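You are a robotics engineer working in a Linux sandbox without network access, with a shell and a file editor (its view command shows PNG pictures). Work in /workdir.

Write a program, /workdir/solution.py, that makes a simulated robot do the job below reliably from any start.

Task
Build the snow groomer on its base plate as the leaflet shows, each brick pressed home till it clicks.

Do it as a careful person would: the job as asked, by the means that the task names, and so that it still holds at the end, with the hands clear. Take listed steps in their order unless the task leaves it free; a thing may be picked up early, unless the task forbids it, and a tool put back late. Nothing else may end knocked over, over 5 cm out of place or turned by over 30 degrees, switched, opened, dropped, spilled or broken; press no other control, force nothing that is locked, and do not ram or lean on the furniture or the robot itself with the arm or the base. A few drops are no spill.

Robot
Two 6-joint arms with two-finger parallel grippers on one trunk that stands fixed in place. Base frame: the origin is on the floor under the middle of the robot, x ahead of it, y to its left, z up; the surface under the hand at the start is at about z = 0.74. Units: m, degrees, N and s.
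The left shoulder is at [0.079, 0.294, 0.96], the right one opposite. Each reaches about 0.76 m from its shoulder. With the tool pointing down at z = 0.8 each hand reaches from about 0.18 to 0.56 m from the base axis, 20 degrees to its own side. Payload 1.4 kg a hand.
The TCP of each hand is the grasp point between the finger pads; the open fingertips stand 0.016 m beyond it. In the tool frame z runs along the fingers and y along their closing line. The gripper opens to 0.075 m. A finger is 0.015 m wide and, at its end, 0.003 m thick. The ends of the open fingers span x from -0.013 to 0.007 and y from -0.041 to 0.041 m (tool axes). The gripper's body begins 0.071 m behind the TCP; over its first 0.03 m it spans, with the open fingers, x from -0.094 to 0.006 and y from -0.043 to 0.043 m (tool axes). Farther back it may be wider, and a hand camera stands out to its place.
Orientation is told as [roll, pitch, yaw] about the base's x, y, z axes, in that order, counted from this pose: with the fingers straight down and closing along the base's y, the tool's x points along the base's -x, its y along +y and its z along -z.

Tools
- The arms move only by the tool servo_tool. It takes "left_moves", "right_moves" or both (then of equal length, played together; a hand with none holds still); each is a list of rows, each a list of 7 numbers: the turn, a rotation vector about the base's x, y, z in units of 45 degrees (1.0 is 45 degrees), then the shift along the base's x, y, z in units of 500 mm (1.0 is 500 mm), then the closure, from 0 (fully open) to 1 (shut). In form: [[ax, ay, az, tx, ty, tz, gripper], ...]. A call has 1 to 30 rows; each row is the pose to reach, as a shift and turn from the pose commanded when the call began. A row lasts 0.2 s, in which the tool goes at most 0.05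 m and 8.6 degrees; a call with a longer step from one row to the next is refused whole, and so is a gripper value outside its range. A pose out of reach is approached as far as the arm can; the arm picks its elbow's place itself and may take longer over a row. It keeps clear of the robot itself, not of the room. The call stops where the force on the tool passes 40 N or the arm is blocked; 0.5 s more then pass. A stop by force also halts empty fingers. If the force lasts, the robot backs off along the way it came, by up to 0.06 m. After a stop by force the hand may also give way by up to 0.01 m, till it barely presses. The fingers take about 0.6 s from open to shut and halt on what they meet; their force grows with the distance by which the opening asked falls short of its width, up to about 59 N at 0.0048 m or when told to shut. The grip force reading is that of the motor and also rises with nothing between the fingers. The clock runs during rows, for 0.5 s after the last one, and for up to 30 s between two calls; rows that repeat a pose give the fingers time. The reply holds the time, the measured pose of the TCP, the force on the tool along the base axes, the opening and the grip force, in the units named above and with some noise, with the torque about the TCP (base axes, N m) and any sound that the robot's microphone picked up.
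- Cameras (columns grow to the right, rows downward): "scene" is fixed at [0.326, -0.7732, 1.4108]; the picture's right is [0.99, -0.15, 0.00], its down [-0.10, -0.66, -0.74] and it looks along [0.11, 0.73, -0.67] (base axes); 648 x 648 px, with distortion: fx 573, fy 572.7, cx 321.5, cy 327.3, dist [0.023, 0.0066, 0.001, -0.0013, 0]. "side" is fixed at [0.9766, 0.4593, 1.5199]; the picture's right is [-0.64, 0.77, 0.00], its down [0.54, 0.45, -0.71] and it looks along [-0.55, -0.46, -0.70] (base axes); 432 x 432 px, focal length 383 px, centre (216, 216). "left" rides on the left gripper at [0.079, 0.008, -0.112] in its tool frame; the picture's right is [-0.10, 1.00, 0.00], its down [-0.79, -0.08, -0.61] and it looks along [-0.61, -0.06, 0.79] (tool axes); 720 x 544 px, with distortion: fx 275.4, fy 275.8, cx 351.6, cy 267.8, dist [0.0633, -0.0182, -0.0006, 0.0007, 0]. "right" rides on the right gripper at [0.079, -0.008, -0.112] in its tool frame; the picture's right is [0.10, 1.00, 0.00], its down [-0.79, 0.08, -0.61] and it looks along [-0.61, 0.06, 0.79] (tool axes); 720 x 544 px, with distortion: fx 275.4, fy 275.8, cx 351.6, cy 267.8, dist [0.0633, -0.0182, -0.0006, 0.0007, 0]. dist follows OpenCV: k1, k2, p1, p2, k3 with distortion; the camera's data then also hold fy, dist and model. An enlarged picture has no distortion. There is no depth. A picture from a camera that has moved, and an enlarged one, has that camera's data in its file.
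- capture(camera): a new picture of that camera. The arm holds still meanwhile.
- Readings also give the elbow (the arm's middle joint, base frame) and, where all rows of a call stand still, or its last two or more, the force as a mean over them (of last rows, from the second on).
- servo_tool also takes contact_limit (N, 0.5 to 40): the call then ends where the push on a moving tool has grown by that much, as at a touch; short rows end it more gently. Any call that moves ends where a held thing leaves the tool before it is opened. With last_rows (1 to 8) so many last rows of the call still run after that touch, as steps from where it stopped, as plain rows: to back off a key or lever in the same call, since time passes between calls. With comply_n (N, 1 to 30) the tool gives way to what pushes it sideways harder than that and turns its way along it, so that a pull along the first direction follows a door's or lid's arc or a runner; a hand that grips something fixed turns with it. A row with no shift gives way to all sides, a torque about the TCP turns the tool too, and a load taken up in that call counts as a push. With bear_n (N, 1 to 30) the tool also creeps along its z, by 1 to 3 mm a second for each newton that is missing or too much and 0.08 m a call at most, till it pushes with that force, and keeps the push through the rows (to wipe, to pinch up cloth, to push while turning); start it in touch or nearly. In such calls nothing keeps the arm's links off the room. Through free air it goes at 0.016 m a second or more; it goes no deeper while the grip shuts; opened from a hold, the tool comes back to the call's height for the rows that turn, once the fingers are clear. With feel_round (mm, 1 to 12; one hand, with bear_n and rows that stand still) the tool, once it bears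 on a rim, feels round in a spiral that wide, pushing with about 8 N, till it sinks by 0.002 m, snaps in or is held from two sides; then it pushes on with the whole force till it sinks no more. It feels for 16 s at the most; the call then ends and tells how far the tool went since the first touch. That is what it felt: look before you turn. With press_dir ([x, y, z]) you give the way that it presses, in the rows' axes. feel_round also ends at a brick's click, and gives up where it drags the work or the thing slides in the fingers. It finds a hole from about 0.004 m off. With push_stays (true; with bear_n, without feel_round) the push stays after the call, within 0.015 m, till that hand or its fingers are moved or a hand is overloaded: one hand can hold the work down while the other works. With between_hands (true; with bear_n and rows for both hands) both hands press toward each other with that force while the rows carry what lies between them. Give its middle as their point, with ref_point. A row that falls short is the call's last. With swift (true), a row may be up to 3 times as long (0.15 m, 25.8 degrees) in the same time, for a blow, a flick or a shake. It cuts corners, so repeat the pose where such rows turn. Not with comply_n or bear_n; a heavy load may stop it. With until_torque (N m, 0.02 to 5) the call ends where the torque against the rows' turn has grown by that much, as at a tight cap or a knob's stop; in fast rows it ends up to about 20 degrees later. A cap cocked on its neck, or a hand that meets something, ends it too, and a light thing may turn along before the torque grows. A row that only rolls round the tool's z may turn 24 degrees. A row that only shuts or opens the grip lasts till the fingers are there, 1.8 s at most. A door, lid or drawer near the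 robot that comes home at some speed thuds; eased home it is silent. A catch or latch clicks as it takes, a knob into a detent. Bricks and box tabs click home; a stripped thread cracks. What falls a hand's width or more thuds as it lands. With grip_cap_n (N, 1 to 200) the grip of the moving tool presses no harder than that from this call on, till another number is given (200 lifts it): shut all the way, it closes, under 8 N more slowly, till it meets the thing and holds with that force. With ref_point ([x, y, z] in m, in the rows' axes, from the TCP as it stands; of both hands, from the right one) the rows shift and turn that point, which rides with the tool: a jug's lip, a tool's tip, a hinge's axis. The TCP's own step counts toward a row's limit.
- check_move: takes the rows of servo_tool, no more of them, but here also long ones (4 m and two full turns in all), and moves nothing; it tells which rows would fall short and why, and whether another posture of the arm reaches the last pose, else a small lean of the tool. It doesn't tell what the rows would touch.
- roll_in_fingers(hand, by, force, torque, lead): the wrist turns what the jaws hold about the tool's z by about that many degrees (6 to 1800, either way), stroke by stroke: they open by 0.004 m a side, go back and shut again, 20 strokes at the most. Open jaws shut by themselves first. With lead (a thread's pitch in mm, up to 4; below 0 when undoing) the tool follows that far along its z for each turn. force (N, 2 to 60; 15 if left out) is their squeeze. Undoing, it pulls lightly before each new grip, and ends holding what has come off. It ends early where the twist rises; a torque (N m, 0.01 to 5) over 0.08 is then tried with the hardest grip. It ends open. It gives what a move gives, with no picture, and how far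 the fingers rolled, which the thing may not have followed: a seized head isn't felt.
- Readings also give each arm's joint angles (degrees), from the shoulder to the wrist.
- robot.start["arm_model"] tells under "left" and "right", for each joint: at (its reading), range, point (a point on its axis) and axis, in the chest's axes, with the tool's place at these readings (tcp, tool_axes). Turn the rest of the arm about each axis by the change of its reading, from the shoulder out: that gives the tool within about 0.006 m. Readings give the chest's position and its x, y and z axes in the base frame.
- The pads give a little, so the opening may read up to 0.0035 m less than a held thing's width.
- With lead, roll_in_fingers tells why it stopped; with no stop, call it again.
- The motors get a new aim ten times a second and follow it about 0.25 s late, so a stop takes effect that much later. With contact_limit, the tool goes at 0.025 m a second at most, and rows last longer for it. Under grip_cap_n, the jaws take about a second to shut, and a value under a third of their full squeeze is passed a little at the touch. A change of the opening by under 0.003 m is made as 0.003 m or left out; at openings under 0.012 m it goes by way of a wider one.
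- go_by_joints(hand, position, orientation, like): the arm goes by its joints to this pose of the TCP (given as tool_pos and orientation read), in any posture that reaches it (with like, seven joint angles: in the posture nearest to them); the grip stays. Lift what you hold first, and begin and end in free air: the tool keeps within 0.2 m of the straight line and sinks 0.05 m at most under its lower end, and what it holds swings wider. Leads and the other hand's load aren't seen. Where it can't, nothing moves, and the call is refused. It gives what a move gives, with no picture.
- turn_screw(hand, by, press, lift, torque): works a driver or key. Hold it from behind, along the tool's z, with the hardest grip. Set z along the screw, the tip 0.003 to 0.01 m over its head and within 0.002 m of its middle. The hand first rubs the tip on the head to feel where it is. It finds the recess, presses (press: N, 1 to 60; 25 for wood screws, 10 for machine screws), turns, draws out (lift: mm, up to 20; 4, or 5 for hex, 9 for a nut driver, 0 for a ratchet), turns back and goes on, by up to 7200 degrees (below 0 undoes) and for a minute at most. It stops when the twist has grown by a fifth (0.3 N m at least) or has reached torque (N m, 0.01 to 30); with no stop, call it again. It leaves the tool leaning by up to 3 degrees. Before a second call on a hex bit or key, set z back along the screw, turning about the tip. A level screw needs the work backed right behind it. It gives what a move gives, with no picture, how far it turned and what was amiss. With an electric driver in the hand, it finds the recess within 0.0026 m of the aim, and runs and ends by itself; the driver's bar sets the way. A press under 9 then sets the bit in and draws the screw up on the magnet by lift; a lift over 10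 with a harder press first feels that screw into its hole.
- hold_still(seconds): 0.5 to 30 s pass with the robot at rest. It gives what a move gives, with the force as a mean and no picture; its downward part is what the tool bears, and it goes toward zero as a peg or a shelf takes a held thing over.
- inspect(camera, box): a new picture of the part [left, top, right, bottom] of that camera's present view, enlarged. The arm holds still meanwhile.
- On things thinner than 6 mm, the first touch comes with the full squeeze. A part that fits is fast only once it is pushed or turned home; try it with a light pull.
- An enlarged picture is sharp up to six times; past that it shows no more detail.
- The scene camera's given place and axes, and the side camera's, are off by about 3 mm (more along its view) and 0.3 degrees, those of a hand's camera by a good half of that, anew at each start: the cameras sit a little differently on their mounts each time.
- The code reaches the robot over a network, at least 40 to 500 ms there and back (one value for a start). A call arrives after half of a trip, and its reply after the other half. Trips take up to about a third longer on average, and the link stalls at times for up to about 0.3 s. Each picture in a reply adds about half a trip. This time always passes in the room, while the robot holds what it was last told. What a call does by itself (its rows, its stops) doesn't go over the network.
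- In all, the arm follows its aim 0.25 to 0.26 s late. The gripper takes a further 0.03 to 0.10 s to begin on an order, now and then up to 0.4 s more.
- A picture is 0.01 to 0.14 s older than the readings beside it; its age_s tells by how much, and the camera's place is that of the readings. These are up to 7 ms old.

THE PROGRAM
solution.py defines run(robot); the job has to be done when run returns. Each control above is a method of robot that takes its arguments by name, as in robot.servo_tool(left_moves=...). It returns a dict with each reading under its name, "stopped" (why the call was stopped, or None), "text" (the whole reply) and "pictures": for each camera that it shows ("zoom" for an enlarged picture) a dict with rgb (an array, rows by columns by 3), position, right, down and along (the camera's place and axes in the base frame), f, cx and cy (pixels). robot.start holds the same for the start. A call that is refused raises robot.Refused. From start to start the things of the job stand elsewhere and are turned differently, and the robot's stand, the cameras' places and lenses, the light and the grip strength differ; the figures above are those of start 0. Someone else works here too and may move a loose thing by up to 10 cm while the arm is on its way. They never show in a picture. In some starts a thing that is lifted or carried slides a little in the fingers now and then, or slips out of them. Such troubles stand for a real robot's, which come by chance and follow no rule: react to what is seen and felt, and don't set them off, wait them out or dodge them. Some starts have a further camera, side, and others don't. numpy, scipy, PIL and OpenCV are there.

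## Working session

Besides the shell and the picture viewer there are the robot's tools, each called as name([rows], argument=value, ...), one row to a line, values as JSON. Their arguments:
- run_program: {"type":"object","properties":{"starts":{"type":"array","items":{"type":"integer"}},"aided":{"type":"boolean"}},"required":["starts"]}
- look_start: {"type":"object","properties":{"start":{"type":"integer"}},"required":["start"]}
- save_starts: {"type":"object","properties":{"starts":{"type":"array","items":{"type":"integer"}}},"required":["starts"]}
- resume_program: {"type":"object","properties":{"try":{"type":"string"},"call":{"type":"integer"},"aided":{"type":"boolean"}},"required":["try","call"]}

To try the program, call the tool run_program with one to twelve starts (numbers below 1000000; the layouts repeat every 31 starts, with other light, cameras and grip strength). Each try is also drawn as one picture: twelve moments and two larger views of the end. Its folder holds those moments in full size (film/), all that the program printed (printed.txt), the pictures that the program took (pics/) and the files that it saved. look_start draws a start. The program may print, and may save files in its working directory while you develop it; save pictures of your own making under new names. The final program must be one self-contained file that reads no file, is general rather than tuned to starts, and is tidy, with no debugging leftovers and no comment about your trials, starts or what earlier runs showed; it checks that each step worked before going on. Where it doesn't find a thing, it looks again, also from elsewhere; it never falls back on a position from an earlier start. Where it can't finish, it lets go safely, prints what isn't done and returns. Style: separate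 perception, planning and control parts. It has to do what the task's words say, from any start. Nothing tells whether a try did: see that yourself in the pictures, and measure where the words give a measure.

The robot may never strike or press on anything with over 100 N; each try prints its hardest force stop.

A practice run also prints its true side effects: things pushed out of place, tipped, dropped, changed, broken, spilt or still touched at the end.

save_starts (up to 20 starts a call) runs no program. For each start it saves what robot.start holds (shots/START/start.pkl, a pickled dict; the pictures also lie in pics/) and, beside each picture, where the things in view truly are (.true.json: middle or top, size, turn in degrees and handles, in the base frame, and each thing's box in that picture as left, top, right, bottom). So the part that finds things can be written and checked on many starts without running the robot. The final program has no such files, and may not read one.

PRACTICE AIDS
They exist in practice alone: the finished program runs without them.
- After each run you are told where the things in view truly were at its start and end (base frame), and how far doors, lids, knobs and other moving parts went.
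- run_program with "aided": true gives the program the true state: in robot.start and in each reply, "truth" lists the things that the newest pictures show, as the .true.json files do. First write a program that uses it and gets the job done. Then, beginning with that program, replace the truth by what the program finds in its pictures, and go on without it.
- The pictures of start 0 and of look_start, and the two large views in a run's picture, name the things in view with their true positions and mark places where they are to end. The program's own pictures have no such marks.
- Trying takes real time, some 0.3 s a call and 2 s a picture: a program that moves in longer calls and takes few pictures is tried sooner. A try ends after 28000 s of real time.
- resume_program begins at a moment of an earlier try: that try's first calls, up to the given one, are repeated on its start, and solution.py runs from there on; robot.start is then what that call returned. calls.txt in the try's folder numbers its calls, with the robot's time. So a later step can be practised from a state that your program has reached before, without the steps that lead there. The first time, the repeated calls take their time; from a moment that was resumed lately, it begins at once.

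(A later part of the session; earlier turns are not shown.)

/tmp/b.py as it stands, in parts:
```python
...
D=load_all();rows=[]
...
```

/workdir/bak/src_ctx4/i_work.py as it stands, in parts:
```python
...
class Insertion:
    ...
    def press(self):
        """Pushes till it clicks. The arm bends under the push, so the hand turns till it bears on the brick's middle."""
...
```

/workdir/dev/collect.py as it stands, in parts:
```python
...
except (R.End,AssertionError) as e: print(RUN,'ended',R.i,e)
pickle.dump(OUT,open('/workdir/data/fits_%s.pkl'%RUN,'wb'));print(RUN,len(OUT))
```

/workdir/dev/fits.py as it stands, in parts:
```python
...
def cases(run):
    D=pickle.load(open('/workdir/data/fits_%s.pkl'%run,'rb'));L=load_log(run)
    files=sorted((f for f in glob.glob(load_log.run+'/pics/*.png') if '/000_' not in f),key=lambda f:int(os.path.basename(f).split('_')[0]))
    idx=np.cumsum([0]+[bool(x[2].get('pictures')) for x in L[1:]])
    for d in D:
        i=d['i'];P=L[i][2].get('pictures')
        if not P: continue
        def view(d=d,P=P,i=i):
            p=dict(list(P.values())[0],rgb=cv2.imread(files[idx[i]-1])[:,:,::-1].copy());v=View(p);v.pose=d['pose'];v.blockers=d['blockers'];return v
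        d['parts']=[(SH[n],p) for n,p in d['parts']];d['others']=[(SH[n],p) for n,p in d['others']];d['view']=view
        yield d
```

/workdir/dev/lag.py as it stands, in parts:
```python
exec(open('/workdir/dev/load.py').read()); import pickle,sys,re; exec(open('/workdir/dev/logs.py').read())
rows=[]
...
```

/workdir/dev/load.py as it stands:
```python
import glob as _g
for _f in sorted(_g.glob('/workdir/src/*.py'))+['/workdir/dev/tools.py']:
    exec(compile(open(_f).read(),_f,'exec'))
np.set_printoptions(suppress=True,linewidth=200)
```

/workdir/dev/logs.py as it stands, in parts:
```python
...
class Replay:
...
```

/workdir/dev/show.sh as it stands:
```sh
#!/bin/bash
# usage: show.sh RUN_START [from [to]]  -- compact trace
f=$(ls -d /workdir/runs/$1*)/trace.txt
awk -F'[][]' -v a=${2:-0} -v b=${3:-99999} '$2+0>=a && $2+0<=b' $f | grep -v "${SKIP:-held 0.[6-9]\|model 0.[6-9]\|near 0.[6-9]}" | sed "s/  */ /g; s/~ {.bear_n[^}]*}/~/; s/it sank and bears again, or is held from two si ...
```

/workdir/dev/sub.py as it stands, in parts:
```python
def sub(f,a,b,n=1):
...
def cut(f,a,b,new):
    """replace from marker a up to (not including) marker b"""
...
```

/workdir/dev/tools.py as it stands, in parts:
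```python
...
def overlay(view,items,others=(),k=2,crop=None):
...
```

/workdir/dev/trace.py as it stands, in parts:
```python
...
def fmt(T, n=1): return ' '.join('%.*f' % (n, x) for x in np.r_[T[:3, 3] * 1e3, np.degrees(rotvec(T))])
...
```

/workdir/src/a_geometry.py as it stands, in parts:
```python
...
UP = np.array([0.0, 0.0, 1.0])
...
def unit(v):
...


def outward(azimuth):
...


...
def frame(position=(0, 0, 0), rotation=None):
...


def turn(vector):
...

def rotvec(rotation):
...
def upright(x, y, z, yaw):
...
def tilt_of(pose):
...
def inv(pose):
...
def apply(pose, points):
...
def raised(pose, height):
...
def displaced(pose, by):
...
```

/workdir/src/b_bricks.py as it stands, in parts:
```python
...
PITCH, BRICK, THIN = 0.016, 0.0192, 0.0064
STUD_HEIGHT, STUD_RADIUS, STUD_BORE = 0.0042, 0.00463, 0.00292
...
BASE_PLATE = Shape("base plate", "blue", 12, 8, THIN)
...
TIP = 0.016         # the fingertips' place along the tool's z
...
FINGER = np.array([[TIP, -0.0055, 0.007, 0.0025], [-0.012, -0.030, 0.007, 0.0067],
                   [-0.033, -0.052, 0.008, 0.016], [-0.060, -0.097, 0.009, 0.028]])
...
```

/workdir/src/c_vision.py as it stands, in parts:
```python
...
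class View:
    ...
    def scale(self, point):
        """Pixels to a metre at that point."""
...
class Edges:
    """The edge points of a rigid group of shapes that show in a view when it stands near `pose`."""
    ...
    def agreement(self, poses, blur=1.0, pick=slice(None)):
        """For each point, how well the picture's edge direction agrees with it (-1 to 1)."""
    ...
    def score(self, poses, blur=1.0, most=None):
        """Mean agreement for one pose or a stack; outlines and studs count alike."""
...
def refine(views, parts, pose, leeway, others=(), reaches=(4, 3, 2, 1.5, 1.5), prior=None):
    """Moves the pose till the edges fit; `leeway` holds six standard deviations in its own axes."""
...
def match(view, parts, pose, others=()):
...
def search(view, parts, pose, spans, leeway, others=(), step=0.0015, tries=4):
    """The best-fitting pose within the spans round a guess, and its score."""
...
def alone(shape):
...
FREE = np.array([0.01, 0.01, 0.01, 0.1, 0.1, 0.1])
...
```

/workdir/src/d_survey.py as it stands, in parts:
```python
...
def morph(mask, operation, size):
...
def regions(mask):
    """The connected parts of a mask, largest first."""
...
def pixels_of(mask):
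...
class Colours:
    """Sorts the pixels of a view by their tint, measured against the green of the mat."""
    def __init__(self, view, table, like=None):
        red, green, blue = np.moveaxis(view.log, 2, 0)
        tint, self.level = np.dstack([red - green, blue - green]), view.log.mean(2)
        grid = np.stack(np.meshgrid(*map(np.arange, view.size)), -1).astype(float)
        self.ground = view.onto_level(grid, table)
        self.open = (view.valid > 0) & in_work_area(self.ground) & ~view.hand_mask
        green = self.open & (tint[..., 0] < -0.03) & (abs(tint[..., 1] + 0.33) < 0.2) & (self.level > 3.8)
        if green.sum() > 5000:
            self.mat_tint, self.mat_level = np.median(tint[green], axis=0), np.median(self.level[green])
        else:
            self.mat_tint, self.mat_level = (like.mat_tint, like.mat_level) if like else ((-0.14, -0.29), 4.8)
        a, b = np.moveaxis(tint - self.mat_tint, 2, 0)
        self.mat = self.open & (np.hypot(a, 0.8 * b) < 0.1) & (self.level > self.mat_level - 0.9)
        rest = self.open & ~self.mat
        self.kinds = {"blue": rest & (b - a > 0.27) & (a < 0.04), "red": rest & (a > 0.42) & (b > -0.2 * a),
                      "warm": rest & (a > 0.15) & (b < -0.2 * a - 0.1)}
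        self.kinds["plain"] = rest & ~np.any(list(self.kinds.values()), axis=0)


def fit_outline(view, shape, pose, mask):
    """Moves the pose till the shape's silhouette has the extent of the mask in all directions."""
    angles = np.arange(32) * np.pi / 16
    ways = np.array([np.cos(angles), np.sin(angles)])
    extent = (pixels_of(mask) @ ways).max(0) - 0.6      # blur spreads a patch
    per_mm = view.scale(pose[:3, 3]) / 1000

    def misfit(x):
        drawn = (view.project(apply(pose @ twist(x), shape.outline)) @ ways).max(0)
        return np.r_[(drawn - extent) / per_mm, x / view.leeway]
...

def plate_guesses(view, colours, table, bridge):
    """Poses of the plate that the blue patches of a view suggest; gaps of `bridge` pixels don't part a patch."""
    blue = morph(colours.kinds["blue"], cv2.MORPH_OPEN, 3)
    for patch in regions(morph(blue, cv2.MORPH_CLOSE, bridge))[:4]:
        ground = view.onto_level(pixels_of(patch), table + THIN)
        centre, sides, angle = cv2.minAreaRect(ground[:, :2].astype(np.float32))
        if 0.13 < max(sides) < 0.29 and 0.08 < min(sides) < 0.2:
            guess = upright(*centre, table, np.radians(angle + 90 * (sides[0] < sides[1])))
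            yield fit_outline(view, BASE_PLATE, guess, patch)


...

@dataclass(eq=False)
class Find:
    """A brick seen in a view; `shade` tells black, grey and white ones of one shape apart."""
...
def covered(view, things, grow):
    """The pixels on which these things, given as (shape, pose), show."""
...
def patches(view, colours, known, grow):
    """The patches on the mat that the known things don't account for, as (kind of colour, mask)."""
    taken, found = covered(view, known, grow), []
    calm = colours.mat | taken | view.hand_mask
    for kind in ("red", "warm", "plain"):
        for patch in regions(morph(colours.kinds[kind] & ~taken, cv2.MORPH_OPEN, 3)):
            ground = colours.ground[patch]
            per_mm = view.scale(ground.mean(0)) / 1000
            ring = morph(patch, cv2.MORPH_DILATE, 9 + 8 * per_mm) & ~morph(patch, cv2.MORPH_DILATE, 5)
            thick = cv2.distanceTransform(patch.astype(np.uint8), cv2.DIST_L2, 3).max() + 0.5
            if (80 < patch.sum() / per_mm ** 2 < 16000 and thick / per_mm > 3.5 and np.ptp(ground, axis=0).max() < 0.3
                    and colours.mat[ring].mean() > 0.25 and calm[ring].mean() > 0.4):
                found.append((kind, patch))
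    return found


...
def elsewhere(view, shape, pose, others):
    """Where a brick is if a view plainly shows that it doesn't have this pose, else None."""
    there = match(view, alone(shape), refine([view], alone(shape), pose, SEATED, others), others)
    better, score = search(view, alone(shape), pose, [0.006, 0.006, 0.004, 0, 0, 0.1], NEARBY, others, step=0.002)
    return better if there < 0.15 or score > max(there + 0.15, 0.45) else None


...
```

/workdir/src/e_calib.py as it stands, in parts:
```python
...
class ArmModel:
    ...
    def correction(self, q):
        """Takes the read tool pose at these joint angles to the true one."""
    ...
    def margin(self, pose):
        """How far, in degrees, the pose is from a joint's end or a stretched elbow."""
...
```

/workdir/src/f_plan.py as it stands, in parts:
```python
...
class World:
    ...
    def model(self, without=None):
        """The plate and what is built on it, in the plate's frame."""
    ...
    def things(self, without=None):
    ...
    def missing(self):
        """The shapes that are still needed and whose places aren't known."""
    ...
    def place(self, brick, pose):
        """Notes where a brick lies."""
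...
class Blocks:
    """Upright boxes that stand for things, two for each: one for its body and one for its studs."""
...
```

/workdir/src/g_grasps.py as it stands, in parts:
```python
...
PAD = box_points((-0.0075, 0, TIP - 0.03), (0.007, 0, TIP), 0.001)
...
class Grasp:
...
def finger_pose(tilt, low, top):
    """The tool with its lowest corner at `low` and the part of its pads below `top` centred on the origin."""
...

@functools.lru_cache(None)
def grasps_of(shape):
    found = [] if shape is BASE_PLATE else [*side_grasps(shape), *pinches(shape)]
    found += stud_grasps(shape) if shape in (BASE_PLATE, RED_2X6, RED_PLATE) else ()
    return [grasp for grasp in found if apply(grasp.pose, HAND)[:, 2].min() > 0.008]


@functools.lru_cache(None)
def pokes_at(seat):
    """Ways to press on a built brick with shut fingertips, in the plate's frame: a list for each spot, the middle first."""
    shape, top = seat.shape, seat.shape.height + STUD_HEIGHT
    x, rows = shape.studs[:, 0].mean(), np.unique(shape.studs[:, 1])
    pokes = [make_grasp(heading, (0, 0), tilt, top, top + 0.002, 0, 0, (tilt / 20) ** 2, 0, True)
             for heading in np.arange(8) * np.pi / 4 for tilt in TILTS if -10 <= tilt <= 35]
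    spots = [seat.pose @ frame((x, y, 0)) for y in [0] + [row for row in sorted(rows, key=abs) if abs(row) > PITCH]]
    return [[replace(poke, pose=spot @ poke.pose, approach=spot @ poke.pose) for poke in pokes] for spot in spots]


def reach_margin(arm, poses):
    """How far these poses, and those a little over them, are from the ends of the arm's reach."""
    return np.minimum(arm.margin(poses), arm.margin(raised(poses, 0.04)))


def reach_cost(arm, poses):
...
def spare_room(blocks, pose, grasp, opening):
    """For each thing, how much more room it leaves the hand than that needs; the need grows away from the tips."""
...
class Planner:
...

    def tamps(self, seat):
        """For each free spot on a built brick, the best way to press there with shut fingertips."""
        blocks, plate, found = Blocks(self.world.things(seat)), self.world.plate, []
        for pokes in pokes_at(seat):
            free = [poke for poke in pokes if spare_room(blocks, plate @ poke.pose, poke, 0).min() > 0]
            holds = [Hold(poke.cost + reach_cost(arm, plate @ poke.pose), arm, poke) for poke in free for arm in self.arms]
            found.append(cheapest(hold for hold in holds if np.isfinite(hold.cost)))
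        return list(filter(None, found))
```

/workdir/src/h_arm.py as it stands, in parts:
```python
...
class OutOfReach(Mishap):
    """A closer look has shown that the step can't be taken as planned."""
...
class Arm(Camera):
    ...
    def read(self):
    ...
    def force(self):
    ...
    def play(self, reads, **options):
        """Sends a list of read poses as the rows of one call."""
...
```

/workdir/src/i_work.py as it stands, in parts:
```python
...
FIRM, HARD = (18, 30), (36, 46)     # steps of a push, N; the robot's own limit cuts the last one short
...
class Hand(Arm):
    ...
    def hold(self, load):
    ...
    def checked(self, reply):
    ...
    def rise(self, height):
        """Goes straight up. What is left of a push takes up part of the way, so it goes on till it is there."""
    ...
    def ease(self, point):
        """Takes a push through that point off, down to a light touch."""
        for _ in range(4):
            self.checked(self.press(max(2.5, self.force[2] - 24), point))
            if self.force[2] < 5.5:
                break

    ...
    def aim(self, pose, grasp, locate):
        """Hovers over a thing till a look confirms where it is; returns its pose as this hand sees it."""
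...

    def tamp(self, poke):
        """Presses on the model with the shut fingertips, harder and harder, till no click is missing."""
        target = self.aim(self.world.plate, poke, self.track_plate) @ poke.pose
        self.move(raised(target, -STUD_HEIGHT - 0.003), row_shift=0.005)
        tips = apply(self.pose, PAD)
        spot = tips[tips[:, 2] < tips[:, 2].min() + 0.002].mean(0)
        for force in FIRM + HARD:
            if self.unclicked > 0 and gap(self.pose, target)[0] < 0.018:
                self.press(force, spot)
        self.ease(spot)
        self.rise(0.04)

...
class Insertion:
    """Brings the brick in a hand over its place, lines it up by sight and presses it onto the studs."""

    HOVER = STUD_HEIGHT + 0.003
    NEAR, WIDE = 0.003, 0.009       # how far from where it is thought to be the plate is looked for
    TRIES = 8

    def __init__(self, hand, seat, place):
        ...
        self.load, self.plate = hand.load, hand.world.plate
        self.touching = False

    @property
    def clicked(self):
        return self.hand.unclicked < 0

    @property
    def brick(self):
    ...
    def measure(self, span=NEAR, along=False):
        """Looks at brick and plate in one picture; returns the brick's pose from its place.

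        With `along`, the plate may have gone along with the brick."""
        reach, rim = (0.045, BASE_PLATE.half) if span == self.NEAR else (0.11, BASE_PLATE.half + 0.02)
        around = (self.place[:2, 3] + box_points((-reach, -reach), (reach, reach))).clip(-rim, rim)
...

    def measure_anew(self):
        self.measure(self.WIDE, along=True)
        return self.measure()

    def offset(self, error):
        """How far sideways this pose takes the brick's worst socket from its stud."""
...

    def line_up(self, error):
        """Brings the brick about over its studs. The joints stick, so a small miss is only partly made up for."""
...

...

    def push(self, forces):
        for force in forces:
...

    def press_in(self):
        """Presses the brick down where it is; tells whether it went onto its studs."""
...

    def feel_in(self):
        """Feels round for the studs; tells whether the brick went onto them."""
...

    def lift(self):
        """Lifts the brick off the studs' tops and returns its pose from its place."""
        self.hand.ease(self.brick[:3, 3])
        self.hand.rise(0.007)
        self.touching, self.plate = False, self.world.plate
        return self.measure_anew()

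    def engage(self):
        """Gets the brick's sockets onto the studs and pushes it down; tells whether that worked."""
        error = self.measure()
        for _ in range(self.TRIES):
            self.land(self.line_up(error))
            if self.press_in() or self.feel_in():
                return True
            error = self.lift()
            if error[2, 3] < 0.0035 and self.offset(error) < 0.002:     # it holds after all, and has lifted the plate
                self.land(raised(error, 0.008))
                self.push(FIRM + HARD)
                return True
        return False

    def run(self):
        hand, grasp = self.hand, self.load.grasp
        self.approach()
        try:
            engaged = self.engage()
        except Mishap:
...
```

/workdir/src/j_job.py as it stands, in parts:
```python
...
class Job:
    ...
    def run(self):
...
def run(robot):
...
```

```bash
cd /workdir; ls data bak; cat > dev/capture.py <<'E'
# usage: capture.py SRC_DIR RUN_START  -> data/fits_RUN.pkl (all plate and held fits of a replay)
import glob,sys,pickle
for _f in sorted(glob.glob(sys.argv[1]+'/*.py')): exec(compile(open(_f).read(),_f,'exec'))
exec(open('/workdir/dev/logs.py').read())
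R=Replay(sys.argv[2]);D=[];N=lambda l:[(s.name,p) for s,p in l]
_m,_h=fit_model,fit_held
def fit_model(view,parts,guesses,others=(),span=.006):
    r=_m(view,parts,guesses,others,span);D.append(dict(kind='model',i=R.i,pose=view.pose,blockers=view.blockers,parts=N(parts),others=N(others),guesses=guesses,span=span,result=r));return r
def fit_held(view,shape,held,sure):
    r=_h(view,shape,held,sure);D.append(dict(kind='held',i=R.i,pose=view.pose,tool=view.tool,blockers=view.blockers,parts=N(alone(shape)),others=[],held=held,sure=sure,result=r));return r
try: run(R)
except (Replay.End,AssertionError) as e: print('ended',repr(e),R.i)
pickle.dump(D,open('/workdir/data/fits_%s.pkl'%sys.argv[2],'wb'));print(sys.argv[2],len(D),R.i)
E
export OMP_NUM_THREADS=1; (for s in 101 104 109 116 105 107; do echo $s; done | xargs -P2 -I{} sh -c 'python3 dev/capture.py bak/025 025_start{} 2>&1 | tail -1' > /tmp/cap.txt) > /dev/null 2>&1 &
sleep 400; cat /tmp/cap.txt
```

```text
bak:
021
025
src_ctx4
src_ctx5

data:
fits_019_start62.pkl
fits_019_start63.pkl
fits_019_start64.pkl
fits_019_start65.pkl
fits_019_start67.pkl
025_start101 77 623
025_start104 144 592
025_start109 159 683
```

```bash
cd /workdir; sed -i "s/d\['parts'\]=/d.setdefault('kind','model');d['parts']=/" dev/fits.py; cat > /tmp/f1.py <<'E'
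exec(open('/workdir/dev/load.py').read()); import pickle; exec(open('/workdir/dev/fits.py').read())
ims=[]
for d in cases('025_start101'):
    if d['i'] in(250,257) and d['kind']=='model':
        v=d['view']();g=d['guesses'][0];print(d['i'],d['span'],fmt(inv(g)@d['result'][0]),d['result'][1])
        def ev(p):
            e=Edges(v,d['parts'],p,d['others']);return ((e.agreement(p)-.3)*(1+e.on_body)).sum().round(),len(e),round(float(e.score(p)),2),fmt(inv(g)@p)
        print('res',ev(d['result'][0]));print('guess',ev(refine([v],d['parts'],g,FREE,d['others'])))
        for u,w in itertools.product((-1,0,1),repeat=2): print(u,w,ev(refine([v],d['parts'],d['result'][0]@frame((u*PITCH,w*PITCH,0)),FREE,d['others'])))
        ims.append(overlay(v,[(d['parts'],d['result'][0]),(d['parts'][:1],g)][:1],k=1))
cv2.imwrite('/tmp/m.png',np.hstack(ims))
E
python3 /tmp/f1.py
```

```text
250 0.0096 [-17.48, 1.72, -3.12, -0.58, -0.4, -0.09] 0.6407599647991618
res (np.float64(1314.0), 3063, 0.64, [-17.48, 1.72, -3.12, -0.58, -0.4, -0.09])
guess (np.float64(511.0), 2938, 0.43, [-0.68, 0.26, -0.77, -1.18, 0.07, 0.35])
-1 -1 (np.float64(128.0), 2975, 0.27, [-33.5, -14.24, -3.16, -0.59, -0.38, -0.08])
-1 0 (np.float64(732.0), 3003, 0.46, [-33.48, 1.78, -3.32, -0.54, -0.37, -0.08])
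-1 1 (np.float64(11.0), 3001, 0.23, [-33.46, 17.74, -3.44, -0.58, -0.34, -0.06])
0 -1 (np.float64(360.0), 3058, 0.34, [-17.5, -14.32, -2.94, -0.64, -0.39, -0.08])
0 0 (np.float64(1314.0), 3063, 0.64, [-17.48, 1.72, -3.12, -0.58, -0.4, -0.09])
0 1 (np.float64(356.0), 3019, 0.33, [-17.46, 17.7, -3.29, -0.6, -0.39, -0.08])
1 -1 (np.float64(219.0), 3020, 0.31, [-1.5, -14.34, -2.81, -0.66, -0.4, -0.08])
1 0 (np.float64(1094.0), 2953, 0.59, [-1.47, 1.69, -3.0, -0.6, -0.41, -0.09])
1 1 (np.float64(130.0), 2857, 0.27, [-1.47, 17.68, -3.2, -0.59, -0.36, -0.07])
257 0.009 [11.66, -5.16, -3.35, -0.75, -0.69, 0.57] 0.6713511049657044
res (np.float64(1335.0), 2904, 0.67, [11.66, -5.16, -3.35, -0.75, -0.69, 0.57])
guess (np.float64(-991.0), 2944, 0.03, [-0.07, 0.11, -0.02, -0.13, 0.01, 0.04])
-1 -1 (np.float64(123.0), 3055, 0.27, [-4.17, -21.32, -3.39, -0.75, -0.65, 0.58])
-1 0 (np.float64(766.0), 3030, 0.48, [-4.33, -5.31, -3.59, -0.72, -0.65, 0.58])
-1 1 (np.float64(73.0), 2983, 0.25, [-4.51, 10.66, -3.77, -0.73, -0.62, 0.61])
0 -1 (np.float64(322.0), 2975, 0.34, [11.82, -21.18, -3.14, -0.79, -0.68, 0.58])
0 0 (np.float64(1335.0), 2904, 0.67, [11.66, -5.16, -3.35, -0.75, -0.69, 0.57])
0 1 (np.float64(383.0), 2773, 0.35, [11.49, 10.81, -3.56, -0.77, -0.68, 0.6])
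1 -1 (np.float64(191.0), 2880, 0.3, [27.81, -21.05, -2.9, -0.83, -0.68, 0.58])
1 0 (np.float64(1090.0), 2735, 0.61, [27.66, -5.02, -3.13, -0.78, -0.68, 0.58])
1 1 (np.float64(182.0), 2590, 0.28, [27.49, 10.97, -3.38, -0.79, -0.66, 0.59])
```

View /tmp/m.png

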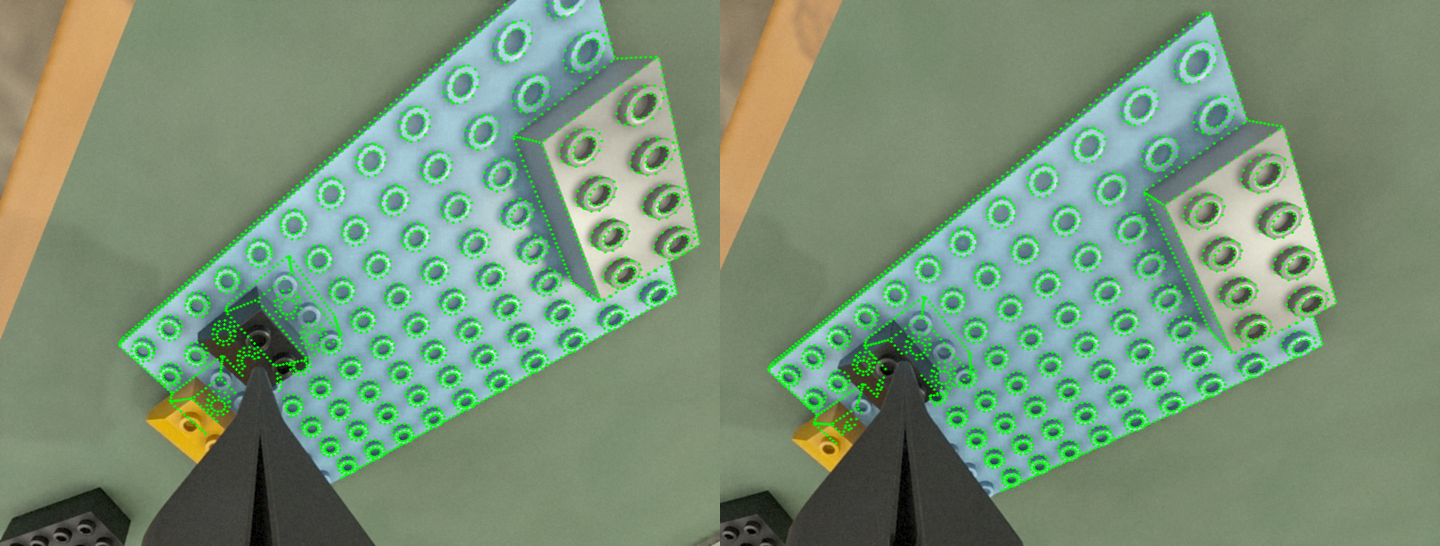

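```bash
cd /workdir; cat /tmp/cap.txt; SKIP=zzz dev/show.sh 025_start101 100 212 | grep "STEP\|model\|Ew\|DONE\|click"; grep -h "   model " runs/025*/trace.txt runs/021*/trace.txt | awk '{if (sqrt($4*$4+$5*$5)>11) print}' | head -40
```

```text
025_start101 77 623
025_start104 144 592
025_start109 159 683
025_start116 161 694
[101] STEP drag right 30/25t cost 4.2 from [ 0.597 -0.056] to [ 0.47 -0.17] t=241
[103] model 0.73 -1.1 -4.0 -5.8 -0.1 -0.5 -0.2
[115] model 0.71 3.1 2.7 -1.8 0.2 -0.5 0.0
[115] STEP relay grey 2x4 brick left 30/32 cost 6.4 from [0.579 0.158] to [0.51 0.03] t=262
[132] STEP BUILD grey 2x4 brick right 20/32 cost 2.5 from [0.51 0.029] to [-0.08 0. ] t=293
[146] model 0.80 -0.4 -1.5 -4.4 -0.0 -0.6 0.1
[146] Ew -2.0 0.2 29.6 -0.0 0.8 -0.2 off 2.09 s 0.77 0.80 F -0.7 -0.6 0.1
[151] ~ {} heard: click
[155] model 0.77 4.1 2.9 -3.0 0.1 -0.6 0.6
[155] DONE short 0 q [ 30. 41. 86. 34. 106. 45.]
[155] STEP relay yellow 2x4 slope left 0/64 cost 6.0 from [0.426 0.143] to [0.39 0.11] t=329
[171] STEP BUILD yellow 2x4 slope right -10/64 cost 2.1 from [0.39 0.11] to [0.08 0. ] t=360
[186] model 0.81 16.8 1.6 -3.5 -1.0 -0.0 -0.1
[186] Ew -17.9 -1.6 25.6 1.5 -0.4 0.2 off 18.10 s 0.82 0.81 F -1.3 0.5 0.7
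[188] model 0.36 0.2 0.2 0.1 0.0 0.6 0.1
[190] model 0.35 -0.2 0.2 0.1 -0.0 -0.3 -0.0
[192] model 0.35 -0.6 -0.3 0.1 -0.0 0.0 0.1
[194] model 0.35 -0.1 -0.0 0.2 0.1 0.1 0.0
[196] model 0.35 -0.9 -0.7 -0.4 -0.1 -0.1 0.1
[198] model 0.35 -0.6 -0.4 0.2 0.0 0.1 0.1
[200] model 0.36 -0.0 0.2 0.2 0.1 0.0 0.0
[202] ~ {} heard: click
[206] model 0.74 -1.2 -0.2 -2.3 -1.0 -0.1 -1.0
[206] DONE short 0 q [ -5. 25. 114. 32. 84. 100.]
[206] STEP BUILD black 2x2 slope right 0/32 cost 0.2 from [ 0.374 -0.056] to [ 0.032 -0.032] t=420
[396]    model 0.07 14.2 -6.5 3.8 -0.9 0.0 -4.1
[412]    model 0.12 -17.1 0.6 -0.7 -0.2 0.2 -0.1
[412]    model 0.14 11.9 -0.3 -2.2 -0.2 0.3 -0.4
[450]    model 0.12 -8.9 15.8 -5.7 0.1 0.3 0.6
[471]    model 0.13 -18.4 0.5 0.4 -0.0 -0.1 -0.1
[471]    model 0.15 16.7 -0.5 -0.1 0.1 0.2 -0.1
[501]    model 0.10 -40.0 13.8 0.8 -5.1 -3.1 0.9
[517]    model 0.15 -19.9 0.5 1.1 -0.1 -0.1 -0.1
[517]    model 0.13 12.0 -1.2 -2.2 -0.5 0.2 -0.6
[555]    model 0.12 27.1 -1.6 15.9 -0.2 -0.4 0.2
[555]    model 0.12 -31.4 1.6 18.1 0.1 0.5 0.2
[575]    model 0.14 -18.6 0.4 0.7 -0.1 -0.2 -0.1
[575]    model 0.14 11.6 -0.9 -2.2 -1.8 -0.3 -0.5
[605]    model 0.10 -40.1 14.4 3.6 -2.7 -1.1 0.9
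[620]    model 0.14 -17.1 0.4 0.2 0.1 -0.2 -0.1
[620]    model 0.14 -11.9 -0.6 -4.6 -1.9 -2.2 -0.1
[659]    model 0.12 1.5 15.6 1.6 0.1 0.8 -0.0
[659]    model 0.12 -3.9 -15.6 2.8 0.2 -0.5 0.1
[679]    model 0.14 -18.8 0.5 0.6 -0.0 -0.1 -0.1
[710]    model 0.10 -56.7 14.1 3.8 -4.2 0.2 0.7
[725]    model 0.13 -21.0 0.5 1.4 -0.1 -0.1 -0.1
[763]    model 0.12 -3.9 16.1 -1.2 0.1 1.0 -0.2
[763]    model 0.11 0.5 -16.1 0.1 0.1 -0.4 -0.2
[784]    model 0.13 -18.8 0.4 -0.0 -0.1 0.3 -0.1
[814]    model 0.10 -40.1 13.7 -1.8 -4.0 -2.6 0.9
[868]    model 0.12 -0.6 17.1 0.5 0.2 1.3 -0.1
[868]    model 0.13 5.6 -17.2 -2.7 -0.3 -0.8 0.1
[886]    model 0.14 -27.4 1.4 3.8 0.3 -0.4 0.1
[889]    model 0.14 -17.9 0.5 0.3 -0.0 -0.2 -0.1
[919]    model 0.10 -41.0 14.2 3.7 -2.8 -1.3 0.8
[934]    model 0.14 -20.5 0.6 1.4 0.1 -0.1 -0.1
[934]    model 0.14 12.8 -0.6 -2.8 -0.2 -0.4 -0.6
[973]    model 0.13 -15.0 17.2 -9.0 0.3 0.4 0.3
[973]    model 0.13 17.2 -17.2 -10.4 -0.4 -0.2 0.3
[993]    model 0.14 -21.9 0.5 1.2 -0.2 0.3 -0.1
[1023]    model 0.10 -40.7 14.0 3.0 -4.1 -2.0 0.8
[1029]    model 0.12 -8.1 16.9 -3.8 0.2 1.6 -0.1
[1029]    model 0.13 7.5 -17.1 -2.9 -2.3 -0.9 -0.1
[1037]    model 0.14 -24.4 1.2 2.6 0.2 -0.5 -0.1
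[1040]    model 0.13 -11.9 0.3 0.0 -1.3 -1.9 -0.2
```

```bash
cd /workdir; sed -i "s/in(250,257)/in(186,200)/; s/for u,w in itertools.product((-1,0,1),repeat=2)/for u,w in ((-1,0),(1,0))/" /tmp/f1.py; python3 /tmp/f1.py
```

```text
186 0.009 [16.78, 1.61, -3.53, -1.01, -0.01, -0.09] 0.8088550304358444
res (np.float64(957.0), 1845, 0.81, [16.78, 1.61, -3.53, -1.01, -0.01, -0.09])
guess (np.float64(309.0), 1768, 0.54, [0.01, 0.32, 0.21, -1.39, 0.32, 0.04])
-1 0 (np.float64(936.0), 1794, 0.85, [0.78, 1.63, -3.53, -1.0, -0.03, -0.09])
1 0 (np.float64(859.0), 1966, 0.72, [32.78, 1.58, -3.52, -1.01, -0.02, -0.09])
200 0.003 [-0.05, 0.17, 0.16, 0.09, 0.03, 0.01] 0.3646370291566728
res (np.float64(191.0), 466, 0.36, [-0.05, 0.17, 0.16, 0.09, 0.03, 0.01])
guess (np.float64(191.0), 466, 0.36, [-0.04, 0.17, 0.15, 0.09, 0.0, 0.01])
-1 0 (np.float64(212.0), 450, 0.81, [-16.0, 0.19, -0.17, 0.03, -0.27, -0.02])
1 0 (np.float64(151.0), 582, 0.3, [15.92, 0.18, 0.27, 0.16, 0.26, 0.02])
```

View /tmp/m.png

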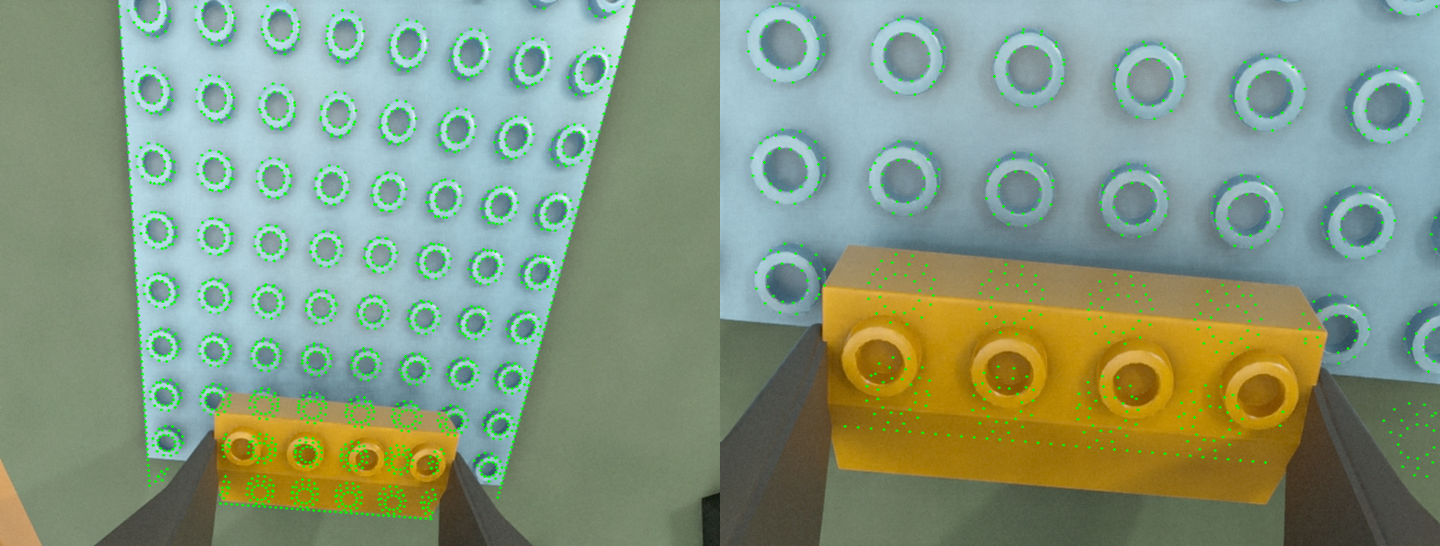

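```bash
cd /workdir; cat /tmp/cap.txt; cat dev/sub.py; cat > /tmp/e1.py <<'E'
exec(open('/workdir/dev/sub.py').read())
f='src/i_work.py'
sub(f,"""            self.checked(self.press(max(2.5, self.force[2] - 24), point))
            if self.force[2] < 5.5:""","""            self.checked(self.press(max(4, self.force[2] - 24), point))
            if self.force[2] < 7:""")
cut(f,'    def tamp(self, poke):','        tips = apply(self.pose, PAD)','''    def tamp(self, poke):
        """Presses on the model's studs with the fingertips, harder and harder, till no click is missing."""
        target = self.aim(self.world.plate, poke, self.track_plate) @ poke.pose
        self.move(raised(target, -0.004), row_shift=0.005)
''')
sub(f,"""    TRIES = 8
""","""    LANDINGS, LOOKS = 10, 8
""")
sub(f,"""        self.touching = False

    @property
    def clicked(self):
        return self.hand.unclicked < 0
""","""        self.touching, self.home_before = False, hand.link.bricks_home

    @property
    def clicked(self):
        return self.hand.link.bricks_home > self.home_before
""")
sub(f,"""        reach, rim = (0.045, BASE_PLATE.half) if span == self.NEAR else (0.11, BASE_PLATE.half + 0.02)""",
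"""        reach, rim = (0.045, BASE_PLATE.half) if span == self.NEAR else (0.2, BASE_PLATE.half + 0.02)""")
sub(f,"""    def measure_anew(self):
        self.measure(self.WIDE, along=True)
        return self.measure()

""","")
cut(f,'    def line_up(self, error):','    def push(self, forces):','''    def correction(self, error, aside, out):
        """The move, in the axes of the brick's place, that makes up for what is amiss across the arm and in the turn.

        Small misses are left alone, since a joint that is stirred jumps; a small step wouldn't get through its play."""
        move, across = np.zeros(6), np.cross(UP, out)
        miss, turned = (error[:3, 3] - aside) @ across, rotvec(error)
        if abs(miss) > 0.0004:
            move[:3] = -across * np.sign(miss) * max(0.85 * abs(miss), 0.0006)
        if tilt_of(error) > np.radians(1.0):
            move[3:5] = -0.85 * turned[:2]
        if self.offset(upright(0, 0, 0, turned[2])) > 0.0003:
            move[5] = -turned[2]
        return move

    def land(self, error, aside):
        """Lines the brick up over its studs, or `aside` of them, and sets it down.

        The hand hunts in and out round its command, so that way the mean of its readings counts, not the last."""
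        hand, lead = self.hand, 0.0
        radial = unit(np.r_[self.brick[:2, 3] - hand.model.base, 0])
        out = unit(radial @ (self.plate @ self.place)[:3, :3] * [1, 1, 0])
        for look in range(1, self.LOOKS + 1):
            move, height = self.correction(error, aside, out), error[2, 3]
            self.touching = look == self.LOOKS or look > 1 and not move.any()
            move[:3] += out * (lead - (error[:3, 3] - aside) @ out)
            move[2] = (0 if self.touching else np.clip(height, self.HOVER - 0.001, self.HOVER + 0.002)) - height
            goal = self.plate @ self.place @ displaced(error, move) @ inv(self.load.held)
            if hand.model.margin(goal) < 0:
                self.touching = False
                raise OutOfReach(f"the {hand} doesn't reach the place of the {self.seat.shape}")
            hand.checked(hand.move(goal, row_shift=0.004))
            if self.touching:
                return
            error = self.measure()
            lead = (lead + (hand.pose - goal)[:3, 3] @ radial) * look / (look + 1)

''')
cut(f,'    def feel_in(self):','    def run(self):','''    def lift(self):
        """Lifts the brick off the studs' tops and returns its pose from its place."""
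        self.hand.ease(self.brick[:3, 3])
        self.hand.rise(0.007)
        self.touching, self.plate = False, self.world.plate
        self.measure(self.WIDE, along=True)
        return self.measure()

    def engage(self):
        """Gets the brick's sockets onto the studs and pushes it down; tells whether that worked.

        If it keeps missing, the picture may mislead, so it is tried a little to all sides."""
        error = self.measure()
        for count in range(self.LANDINGS):
            self.land(error, 0.0007 * (count > 3) * outward(np.float64(2.4 * count)))
            if self.press_in():
                return True
            error = self.lift()
            if error[2, 3] < 0.0035 and self.offset(error) < 0.002:     # it holds after all, and has lifted the plate
                self.touching = True
                self.hand.checked(self.hand.move(raised(self.hand.pose, -0.008 - error[2, 3]), row_shift=0.004))
                self.push(FIRM + HARD)
                return True
        return False

''')
f='src/g_grasps.py'
cut(f,'@functools.lru_cache(None)\ndef pokes_at','def reach_margin','''@functools.lru_cache(None)
def pokes_at(seat):
    """Ways to press on a built brick, in the plate's frame, with a fingertip on each of two studs.

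    Fingers that are as far apart as the studs can't wedge between them."""
    studs, top = seat.shape.studs[:, :2], seat.shape.height + STUD_HEIGHT
    pairs = [(a, b) for a, b in itertools.permutations(studs, 2) if np.linalg.norm(a - b) < 1.1 * PITCH]
    pokes, opening = [], (PITCH - FINGER[0, 3]) * bool(pairs)
    for a, b in pairs or [(way, -way) for way in outward(np.arange(4) * np.pi / 2)[:, :2]]:
        spot = seat.pose @ upright(*(a + b) / 2, 0, np.arctan2(*(b - a)[::-1]) + np.pi / 2)
        for tilt in (-10, 0, 10, 20, 30):
            pose = spot @ finger_pose(tilt, top, top + 0.002)
            pokes.append(Grasp(pose, pose, opening, opening, (tilt / 20) ** 2, 0, True))
    return pokes


''')
cut(f,'    def tamps(self, seat):','\0','') if False else None
s=open(f).read();s=s[:s.index('    def tamps(self, seat):')]+'''    def tamps(self, seat):
        """The best ways to press on a built brick near its middle and toward each of its sides."""
        blocks, plate = Blocks(self.world.things(seat)), self.world.plate
        free = [poke for poke in pokes_at(seat) if spare_room(blocks, plate @ poke.pose, poke, poke.opening).min() > 0]
        holds = [Hold(poke.cost + reach_cost(arm, plate @ poke.pose), arm, poke) for poke in free for arm in self.arms]
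        holds, found = [hold for hold in holds if np.isfinite(hold.cost)], []
        for spot in apply(seat.pose, np.c_[[[0, 0], [1, 0], [-1, 0], [0, 1], [0, -1]] * seat.shape.half, [0] * 5]):
            best = min(holds, default=None,
                       key=lambda hold: hold.cost + 300 * np.linalg.norm(apply(hold.grasp.pose, [0, 0, TIP])[:2] - spot[:2]))
            found += [best] * (best is not None and best not in found)
        return found
''';open(f,'w').write(s)
sub(f,'''@dataclass
class Hold:''','''@dataclass(eq=False)
class Hold:''')
f='src/d_survey.py'
sub(f,'''        self.kinds["plain"] = rest & ~np.any(list(self.kinds.values()), axis=0)
''','''        self.kinds["plain"] = rest & ~np.any(list(self.kinds.values()), axis=0)

    @functools.cached_property
    def within_mat(self):
        """The pixels inside the mat's outline; the table's rim beyond it is as warm as a yellow brick."""
        pieces = regions(morph(self.mat, cv2.MORPH_OPEN, 5))
        mask = np.zeros(self.mat.shape, np.uint8)
        if pieces:
            large = np.any([piece for piece in pieces if piece.sum() > 0.1 * pieces[0].sum()], axis=0)
            cv2.fillConvexPoly(mask, cv2.convexHull(pixels_of(large).astype(np.int32)), 1)
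        return mask > 0
''')
sub(f,'''colours.kinds[kind] & ~taken, cv2''','''colours.kinds[kind] & colours.within_mat & ~taken, cv2''')
cut(f,'def fit_model(','def plate_guesses','''def miscoloured(view, colours, parts, pose):
    """The area, in studs, of blue that shows outside the model with this pose and of mat that shows inside it."""
    mask = covered(view, [(shape, pose @ place) for shape, place in parts], 0)
    wrong = morph(np.where(mask, colours.mat, colours.kinds["blue"]), cv2.MORPH_OPEN, 3)
    return wrong.sum() / (PITCH * view.scale(pose[:3, 3])) ** 2


def fit_model(view, parts, guesses, others=(), span=0.006):
    """The pose and score of the plate with what is built on it; the studs repeat, so their neighbours are tried."""
    colours = Colours(view, guesses[0][2, 3]) if span > 0.004 else None

    def weighed(pose):
        edges = Edges(view, parts, pose, others)
        evidence = ((edges.agreement(pose) - 0.3) * (1 + edges.on_body)).sum() if len(edges) else -np.inf
        return evidence - (60 * miscoloured(view, colours, parts, pose) if colours else 0), pose

    poses = [search(view, parts, pose, [span, span, 0, 0, 0, 4 * span], FREE, others, step=0.002, tries=2)[0] for pose in guesses]
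    fits = [weighed(pose) for pose in poses + [refine([view], parts, pose, FREE, others) for pose in guesses]]
    evidence, best = max(fits, key=lambda fit: fit[0])
    for _ in range(3 if colours else 0):
        fits = [weighed(refine([view], parts, best @ frame((u * PITCH, v * PITCH, 0)), FREE, others))
                for u, v in itertools.product((-1, 0, 1), repeat=2) if u or v]
        more, other = max(fits, key=lambda fit: fit[0])
        if more < evidence + 50:
            break
        evidence, best = more, other
    return best, match(view, parts, best, others)


''')
sub(f,'''    return better if there < 0.15 or score > max(there + 0.15, 0.45) else None''',
'''    plausible = (better - pose)[2, 3] > -0.002 and np.linalg.norm((better - pose)[:2, 3]) > 0.001
    return better if plausible and score > max(there + 0.15, 0.45) else pose if max(there, score) < 0.15 else None''')
E
python3 /tmp/e1.py; cat > /tmp/f2.py <<'E'
exec(open('/workdir/dev/load.py').read()); import pickle,sys,time; exec(open('/workdir/dev/fits.py').read())
M=[]
for run in sys.argv[1:]:
  for d in cases(run):
    if d['kind']=='model' and d['span']>.004 and d['result'][1]>.5:
        v=d['view']();p=d['result'][0];c=Colours(v,d['guesses'][0][2,3])
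        def ev(p):
            e=Edges(v,d['parts'],p,d['others']);return ((e.agreement(p)-.3)*(1+e.on_body)).sum(),miscoloured(v,c,d['parts'],p)
        a=np.array(ev(p));b=np.array([ev(p@frame((u*PITCH,w*PITCH,0))) for u,w in((1,0),(-1,0),(0,1),(0,-1))])
        de=a[0]-b[:,0];dc=b[:,1]-a[1];M.append((de.min(),dc.min(),(de+60*dc).min()))
        if de.min()<100 or dc.min()<1: print(run,d['i'],len(d['parts']),'edge',de.round(),'colour',a[1].round(1),dc.round(1))
print(len(M),np.percentile(M,[0,5,50],axis=0).round(1))
E
export OMP_NUM_THREADS=1; python3 /tmp/f2.py 025_start101 025_start104 > /tmp/a.txt & python3 /tmp/f2.py 025_start109 025_start116 > /tmp/b.txt; wait; cat /tmp/a.txt /tmp/b.txt
```

```text
025_start101 77 623
025_start104 144 592
025_start109 159 683
025_start116 161 694
def sub(f,a,b,n=1):
    f='/workdir/'+f;s=open(f).read();assert s.count(a)==n,(f,a,s.count(a));open(f,'w').write(s.replace(a,b))
def cut(f,a,b,new):
    """replace from marker a up to (not including) marker b"""
    f='/workdir/'+f;s=open(f).read();assert s.count(a)==1,(f,a,s.count(a));i=s.index(a);j=s.index(b,i+1) if b else len(s);open(f,'w').write(s[:i]+new+s[j:])
025_start101 186 2 edge [ 97.  20. 423. 427.] colour 0.4 [ 2.9 -0.4 18.6 18.2]
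025_start101 206 3 edge [424. 250. 547. 548.] colour 2.1 [ 4.2 -2.1 14.2 13.9]
025_start101 216 3 edge [539. 316. 659. 603.] colour 8.7 [21.6 -8.6 18.9 16.7]
025_start101 237 3 edge [418. 298. 510. 544.] colour 9.8 [17.  -9.8 18.8 15.8]
025_start101 248 4 edge [701. 311. 833. 866.] colour 8.9 [20.2 -8.9 21.6 19.3]
025_start101 434 3 edge [391. 298. 670. 628.] colour 10.0 [14.9 -9.1 20.  17. ]
025_start101 438 3 edge [413. 302. 646. 608.] colour 8.9 [20.9 -8.9 19.  17.8]
025_start101 443 3 edge [534. 295. 615. 606.] colour 8.4 [20.4 -8.4 18.5 17.4]
025_start101 447 3 edge [530. 304. 628. 596.] colour 8.3 [20.2 -8.3 18.5 16.7]
025_start101 523 3 edge [ 27. 462. 470. 445.] colour 0.3 [ 6.9  6.6 19.9 17.2]
025_start101 528 3 edge [209.  15. 504. 464.] colour 6.8 [ 9.4 -6.1 19.3 15.6]
025_start101 533 3 edge [381. 308. 551. 521.] colour 7.6 [17.7 -7.3 17.8 15.1]
025_start101 549 4 edge [ 70. 535. 634. 535.] colour 0.2 [ 7.   5.9 21.3 19.8]
025_start104 159 4 edge [606. 537. 806. 859.] colour 0.0 [ 1.6  0.9 20.2 20.7]
025_start104 184 5 edge [ 739.  748.  998. 1027.] colour 0.0 [ 0.6  2.4 22.7 22.3]
025_start104 215 6 edge [ 508.  609. 1149. 1012.] colour 1.4 [-0.1  0.8 11.9 18.4]
025_start104 237 6 edge [178. 159. 428. 325.] colour 0.1 [0.  0.1 1.6 2.4]
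025_start104 245 6 edge [139. 123. 304. 225.] colour 0.1 [-0.   0.   0.9  1.8]
025_start104 251 7 edge [ 572.  681. 1316. 1276.] colour 3.2 [-0.2  1.6 12.7 17. ]
025_start104 508 13 edge [1152. 1294. 1288. 1316.] colour 4.8 [ 0.2  1.2 11.2  7.6]
025_start104 530 14 edge [1166. 1357. 1385. 1415.] colour 6.6 [-0.4  4.  11.5  8.2]
75 [[  14.9   -9.8 -351.1]
 [ 107.5   -8.7 -225.1]
 [ 506.4    9.8 1164.2]]
025_start109 172 2 edge [ 54.  75. 363. 357.] colour 1.4 [1.  0.6 9.9 9. ]
025_start109 186 3 edge [389. 443. 564. 539.] colour 2.1 [ 3.2  0.7 10.   9.3]
025_start109 331 7 edge [ 813.  788. 1502. 1552.] colour 0.5 [ 4.6  0.7 21.8 23.5]
025_start109 369 8 edge [ 794.  704. 1541. 1456.] colour 1.1 [ 2.4  0.6 15.4 17.7]
025_start116 150 2 edge [ 42.  90. 374. 394.] colour 0.0 [ 0.7  1.  12.1 12.4]
025_start116 205 3 edge [281. 223. 591. 584.] colour 0.0 [ 1.7  0.9 18.5 17.1]
025_start116 242 4 edge [599. 519. 819. 890.] colour 0.1 [ 1.6  0.8 20.8 21.2]
025_start116 253 4 edge [558. 499. 767. 815.] colour 0.0 [ 1.2  0.7 18.9 20. ]
025_start116 260 4 edge [590. 509. 775. 783.] colour 0.0 [ 1.7  0.8 18.4 19.8]
025_start116 274 4 edge [516. 480. 702. 777.] colour 0.0 [ 1.4  0.7 19.1 20.2]
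025_start116 567 12 edge [743. 626. 425. 394.] colour 0.0 [0.  1.  3.  1.8]
025_start116 604 13 edge [1171. 1353. 1549. 1502.] colour 0.0 [ 0.2  0.9 18.5 16. ]
025_start116 619 13 edge [1189. 1442. 1379. 1479.] colour 0.0 [ 0.5  1.3 18.3 15.1]
025_start116 652 14 edge [291. 235. 279. 334.] colour 0.0 [0.1 0.5 1.6 3.6]
104 [[  41.9    0.    84.7]
 [ 225.1    0.6  335.5]
 [ 709.9    9.4 1229.3]]
```

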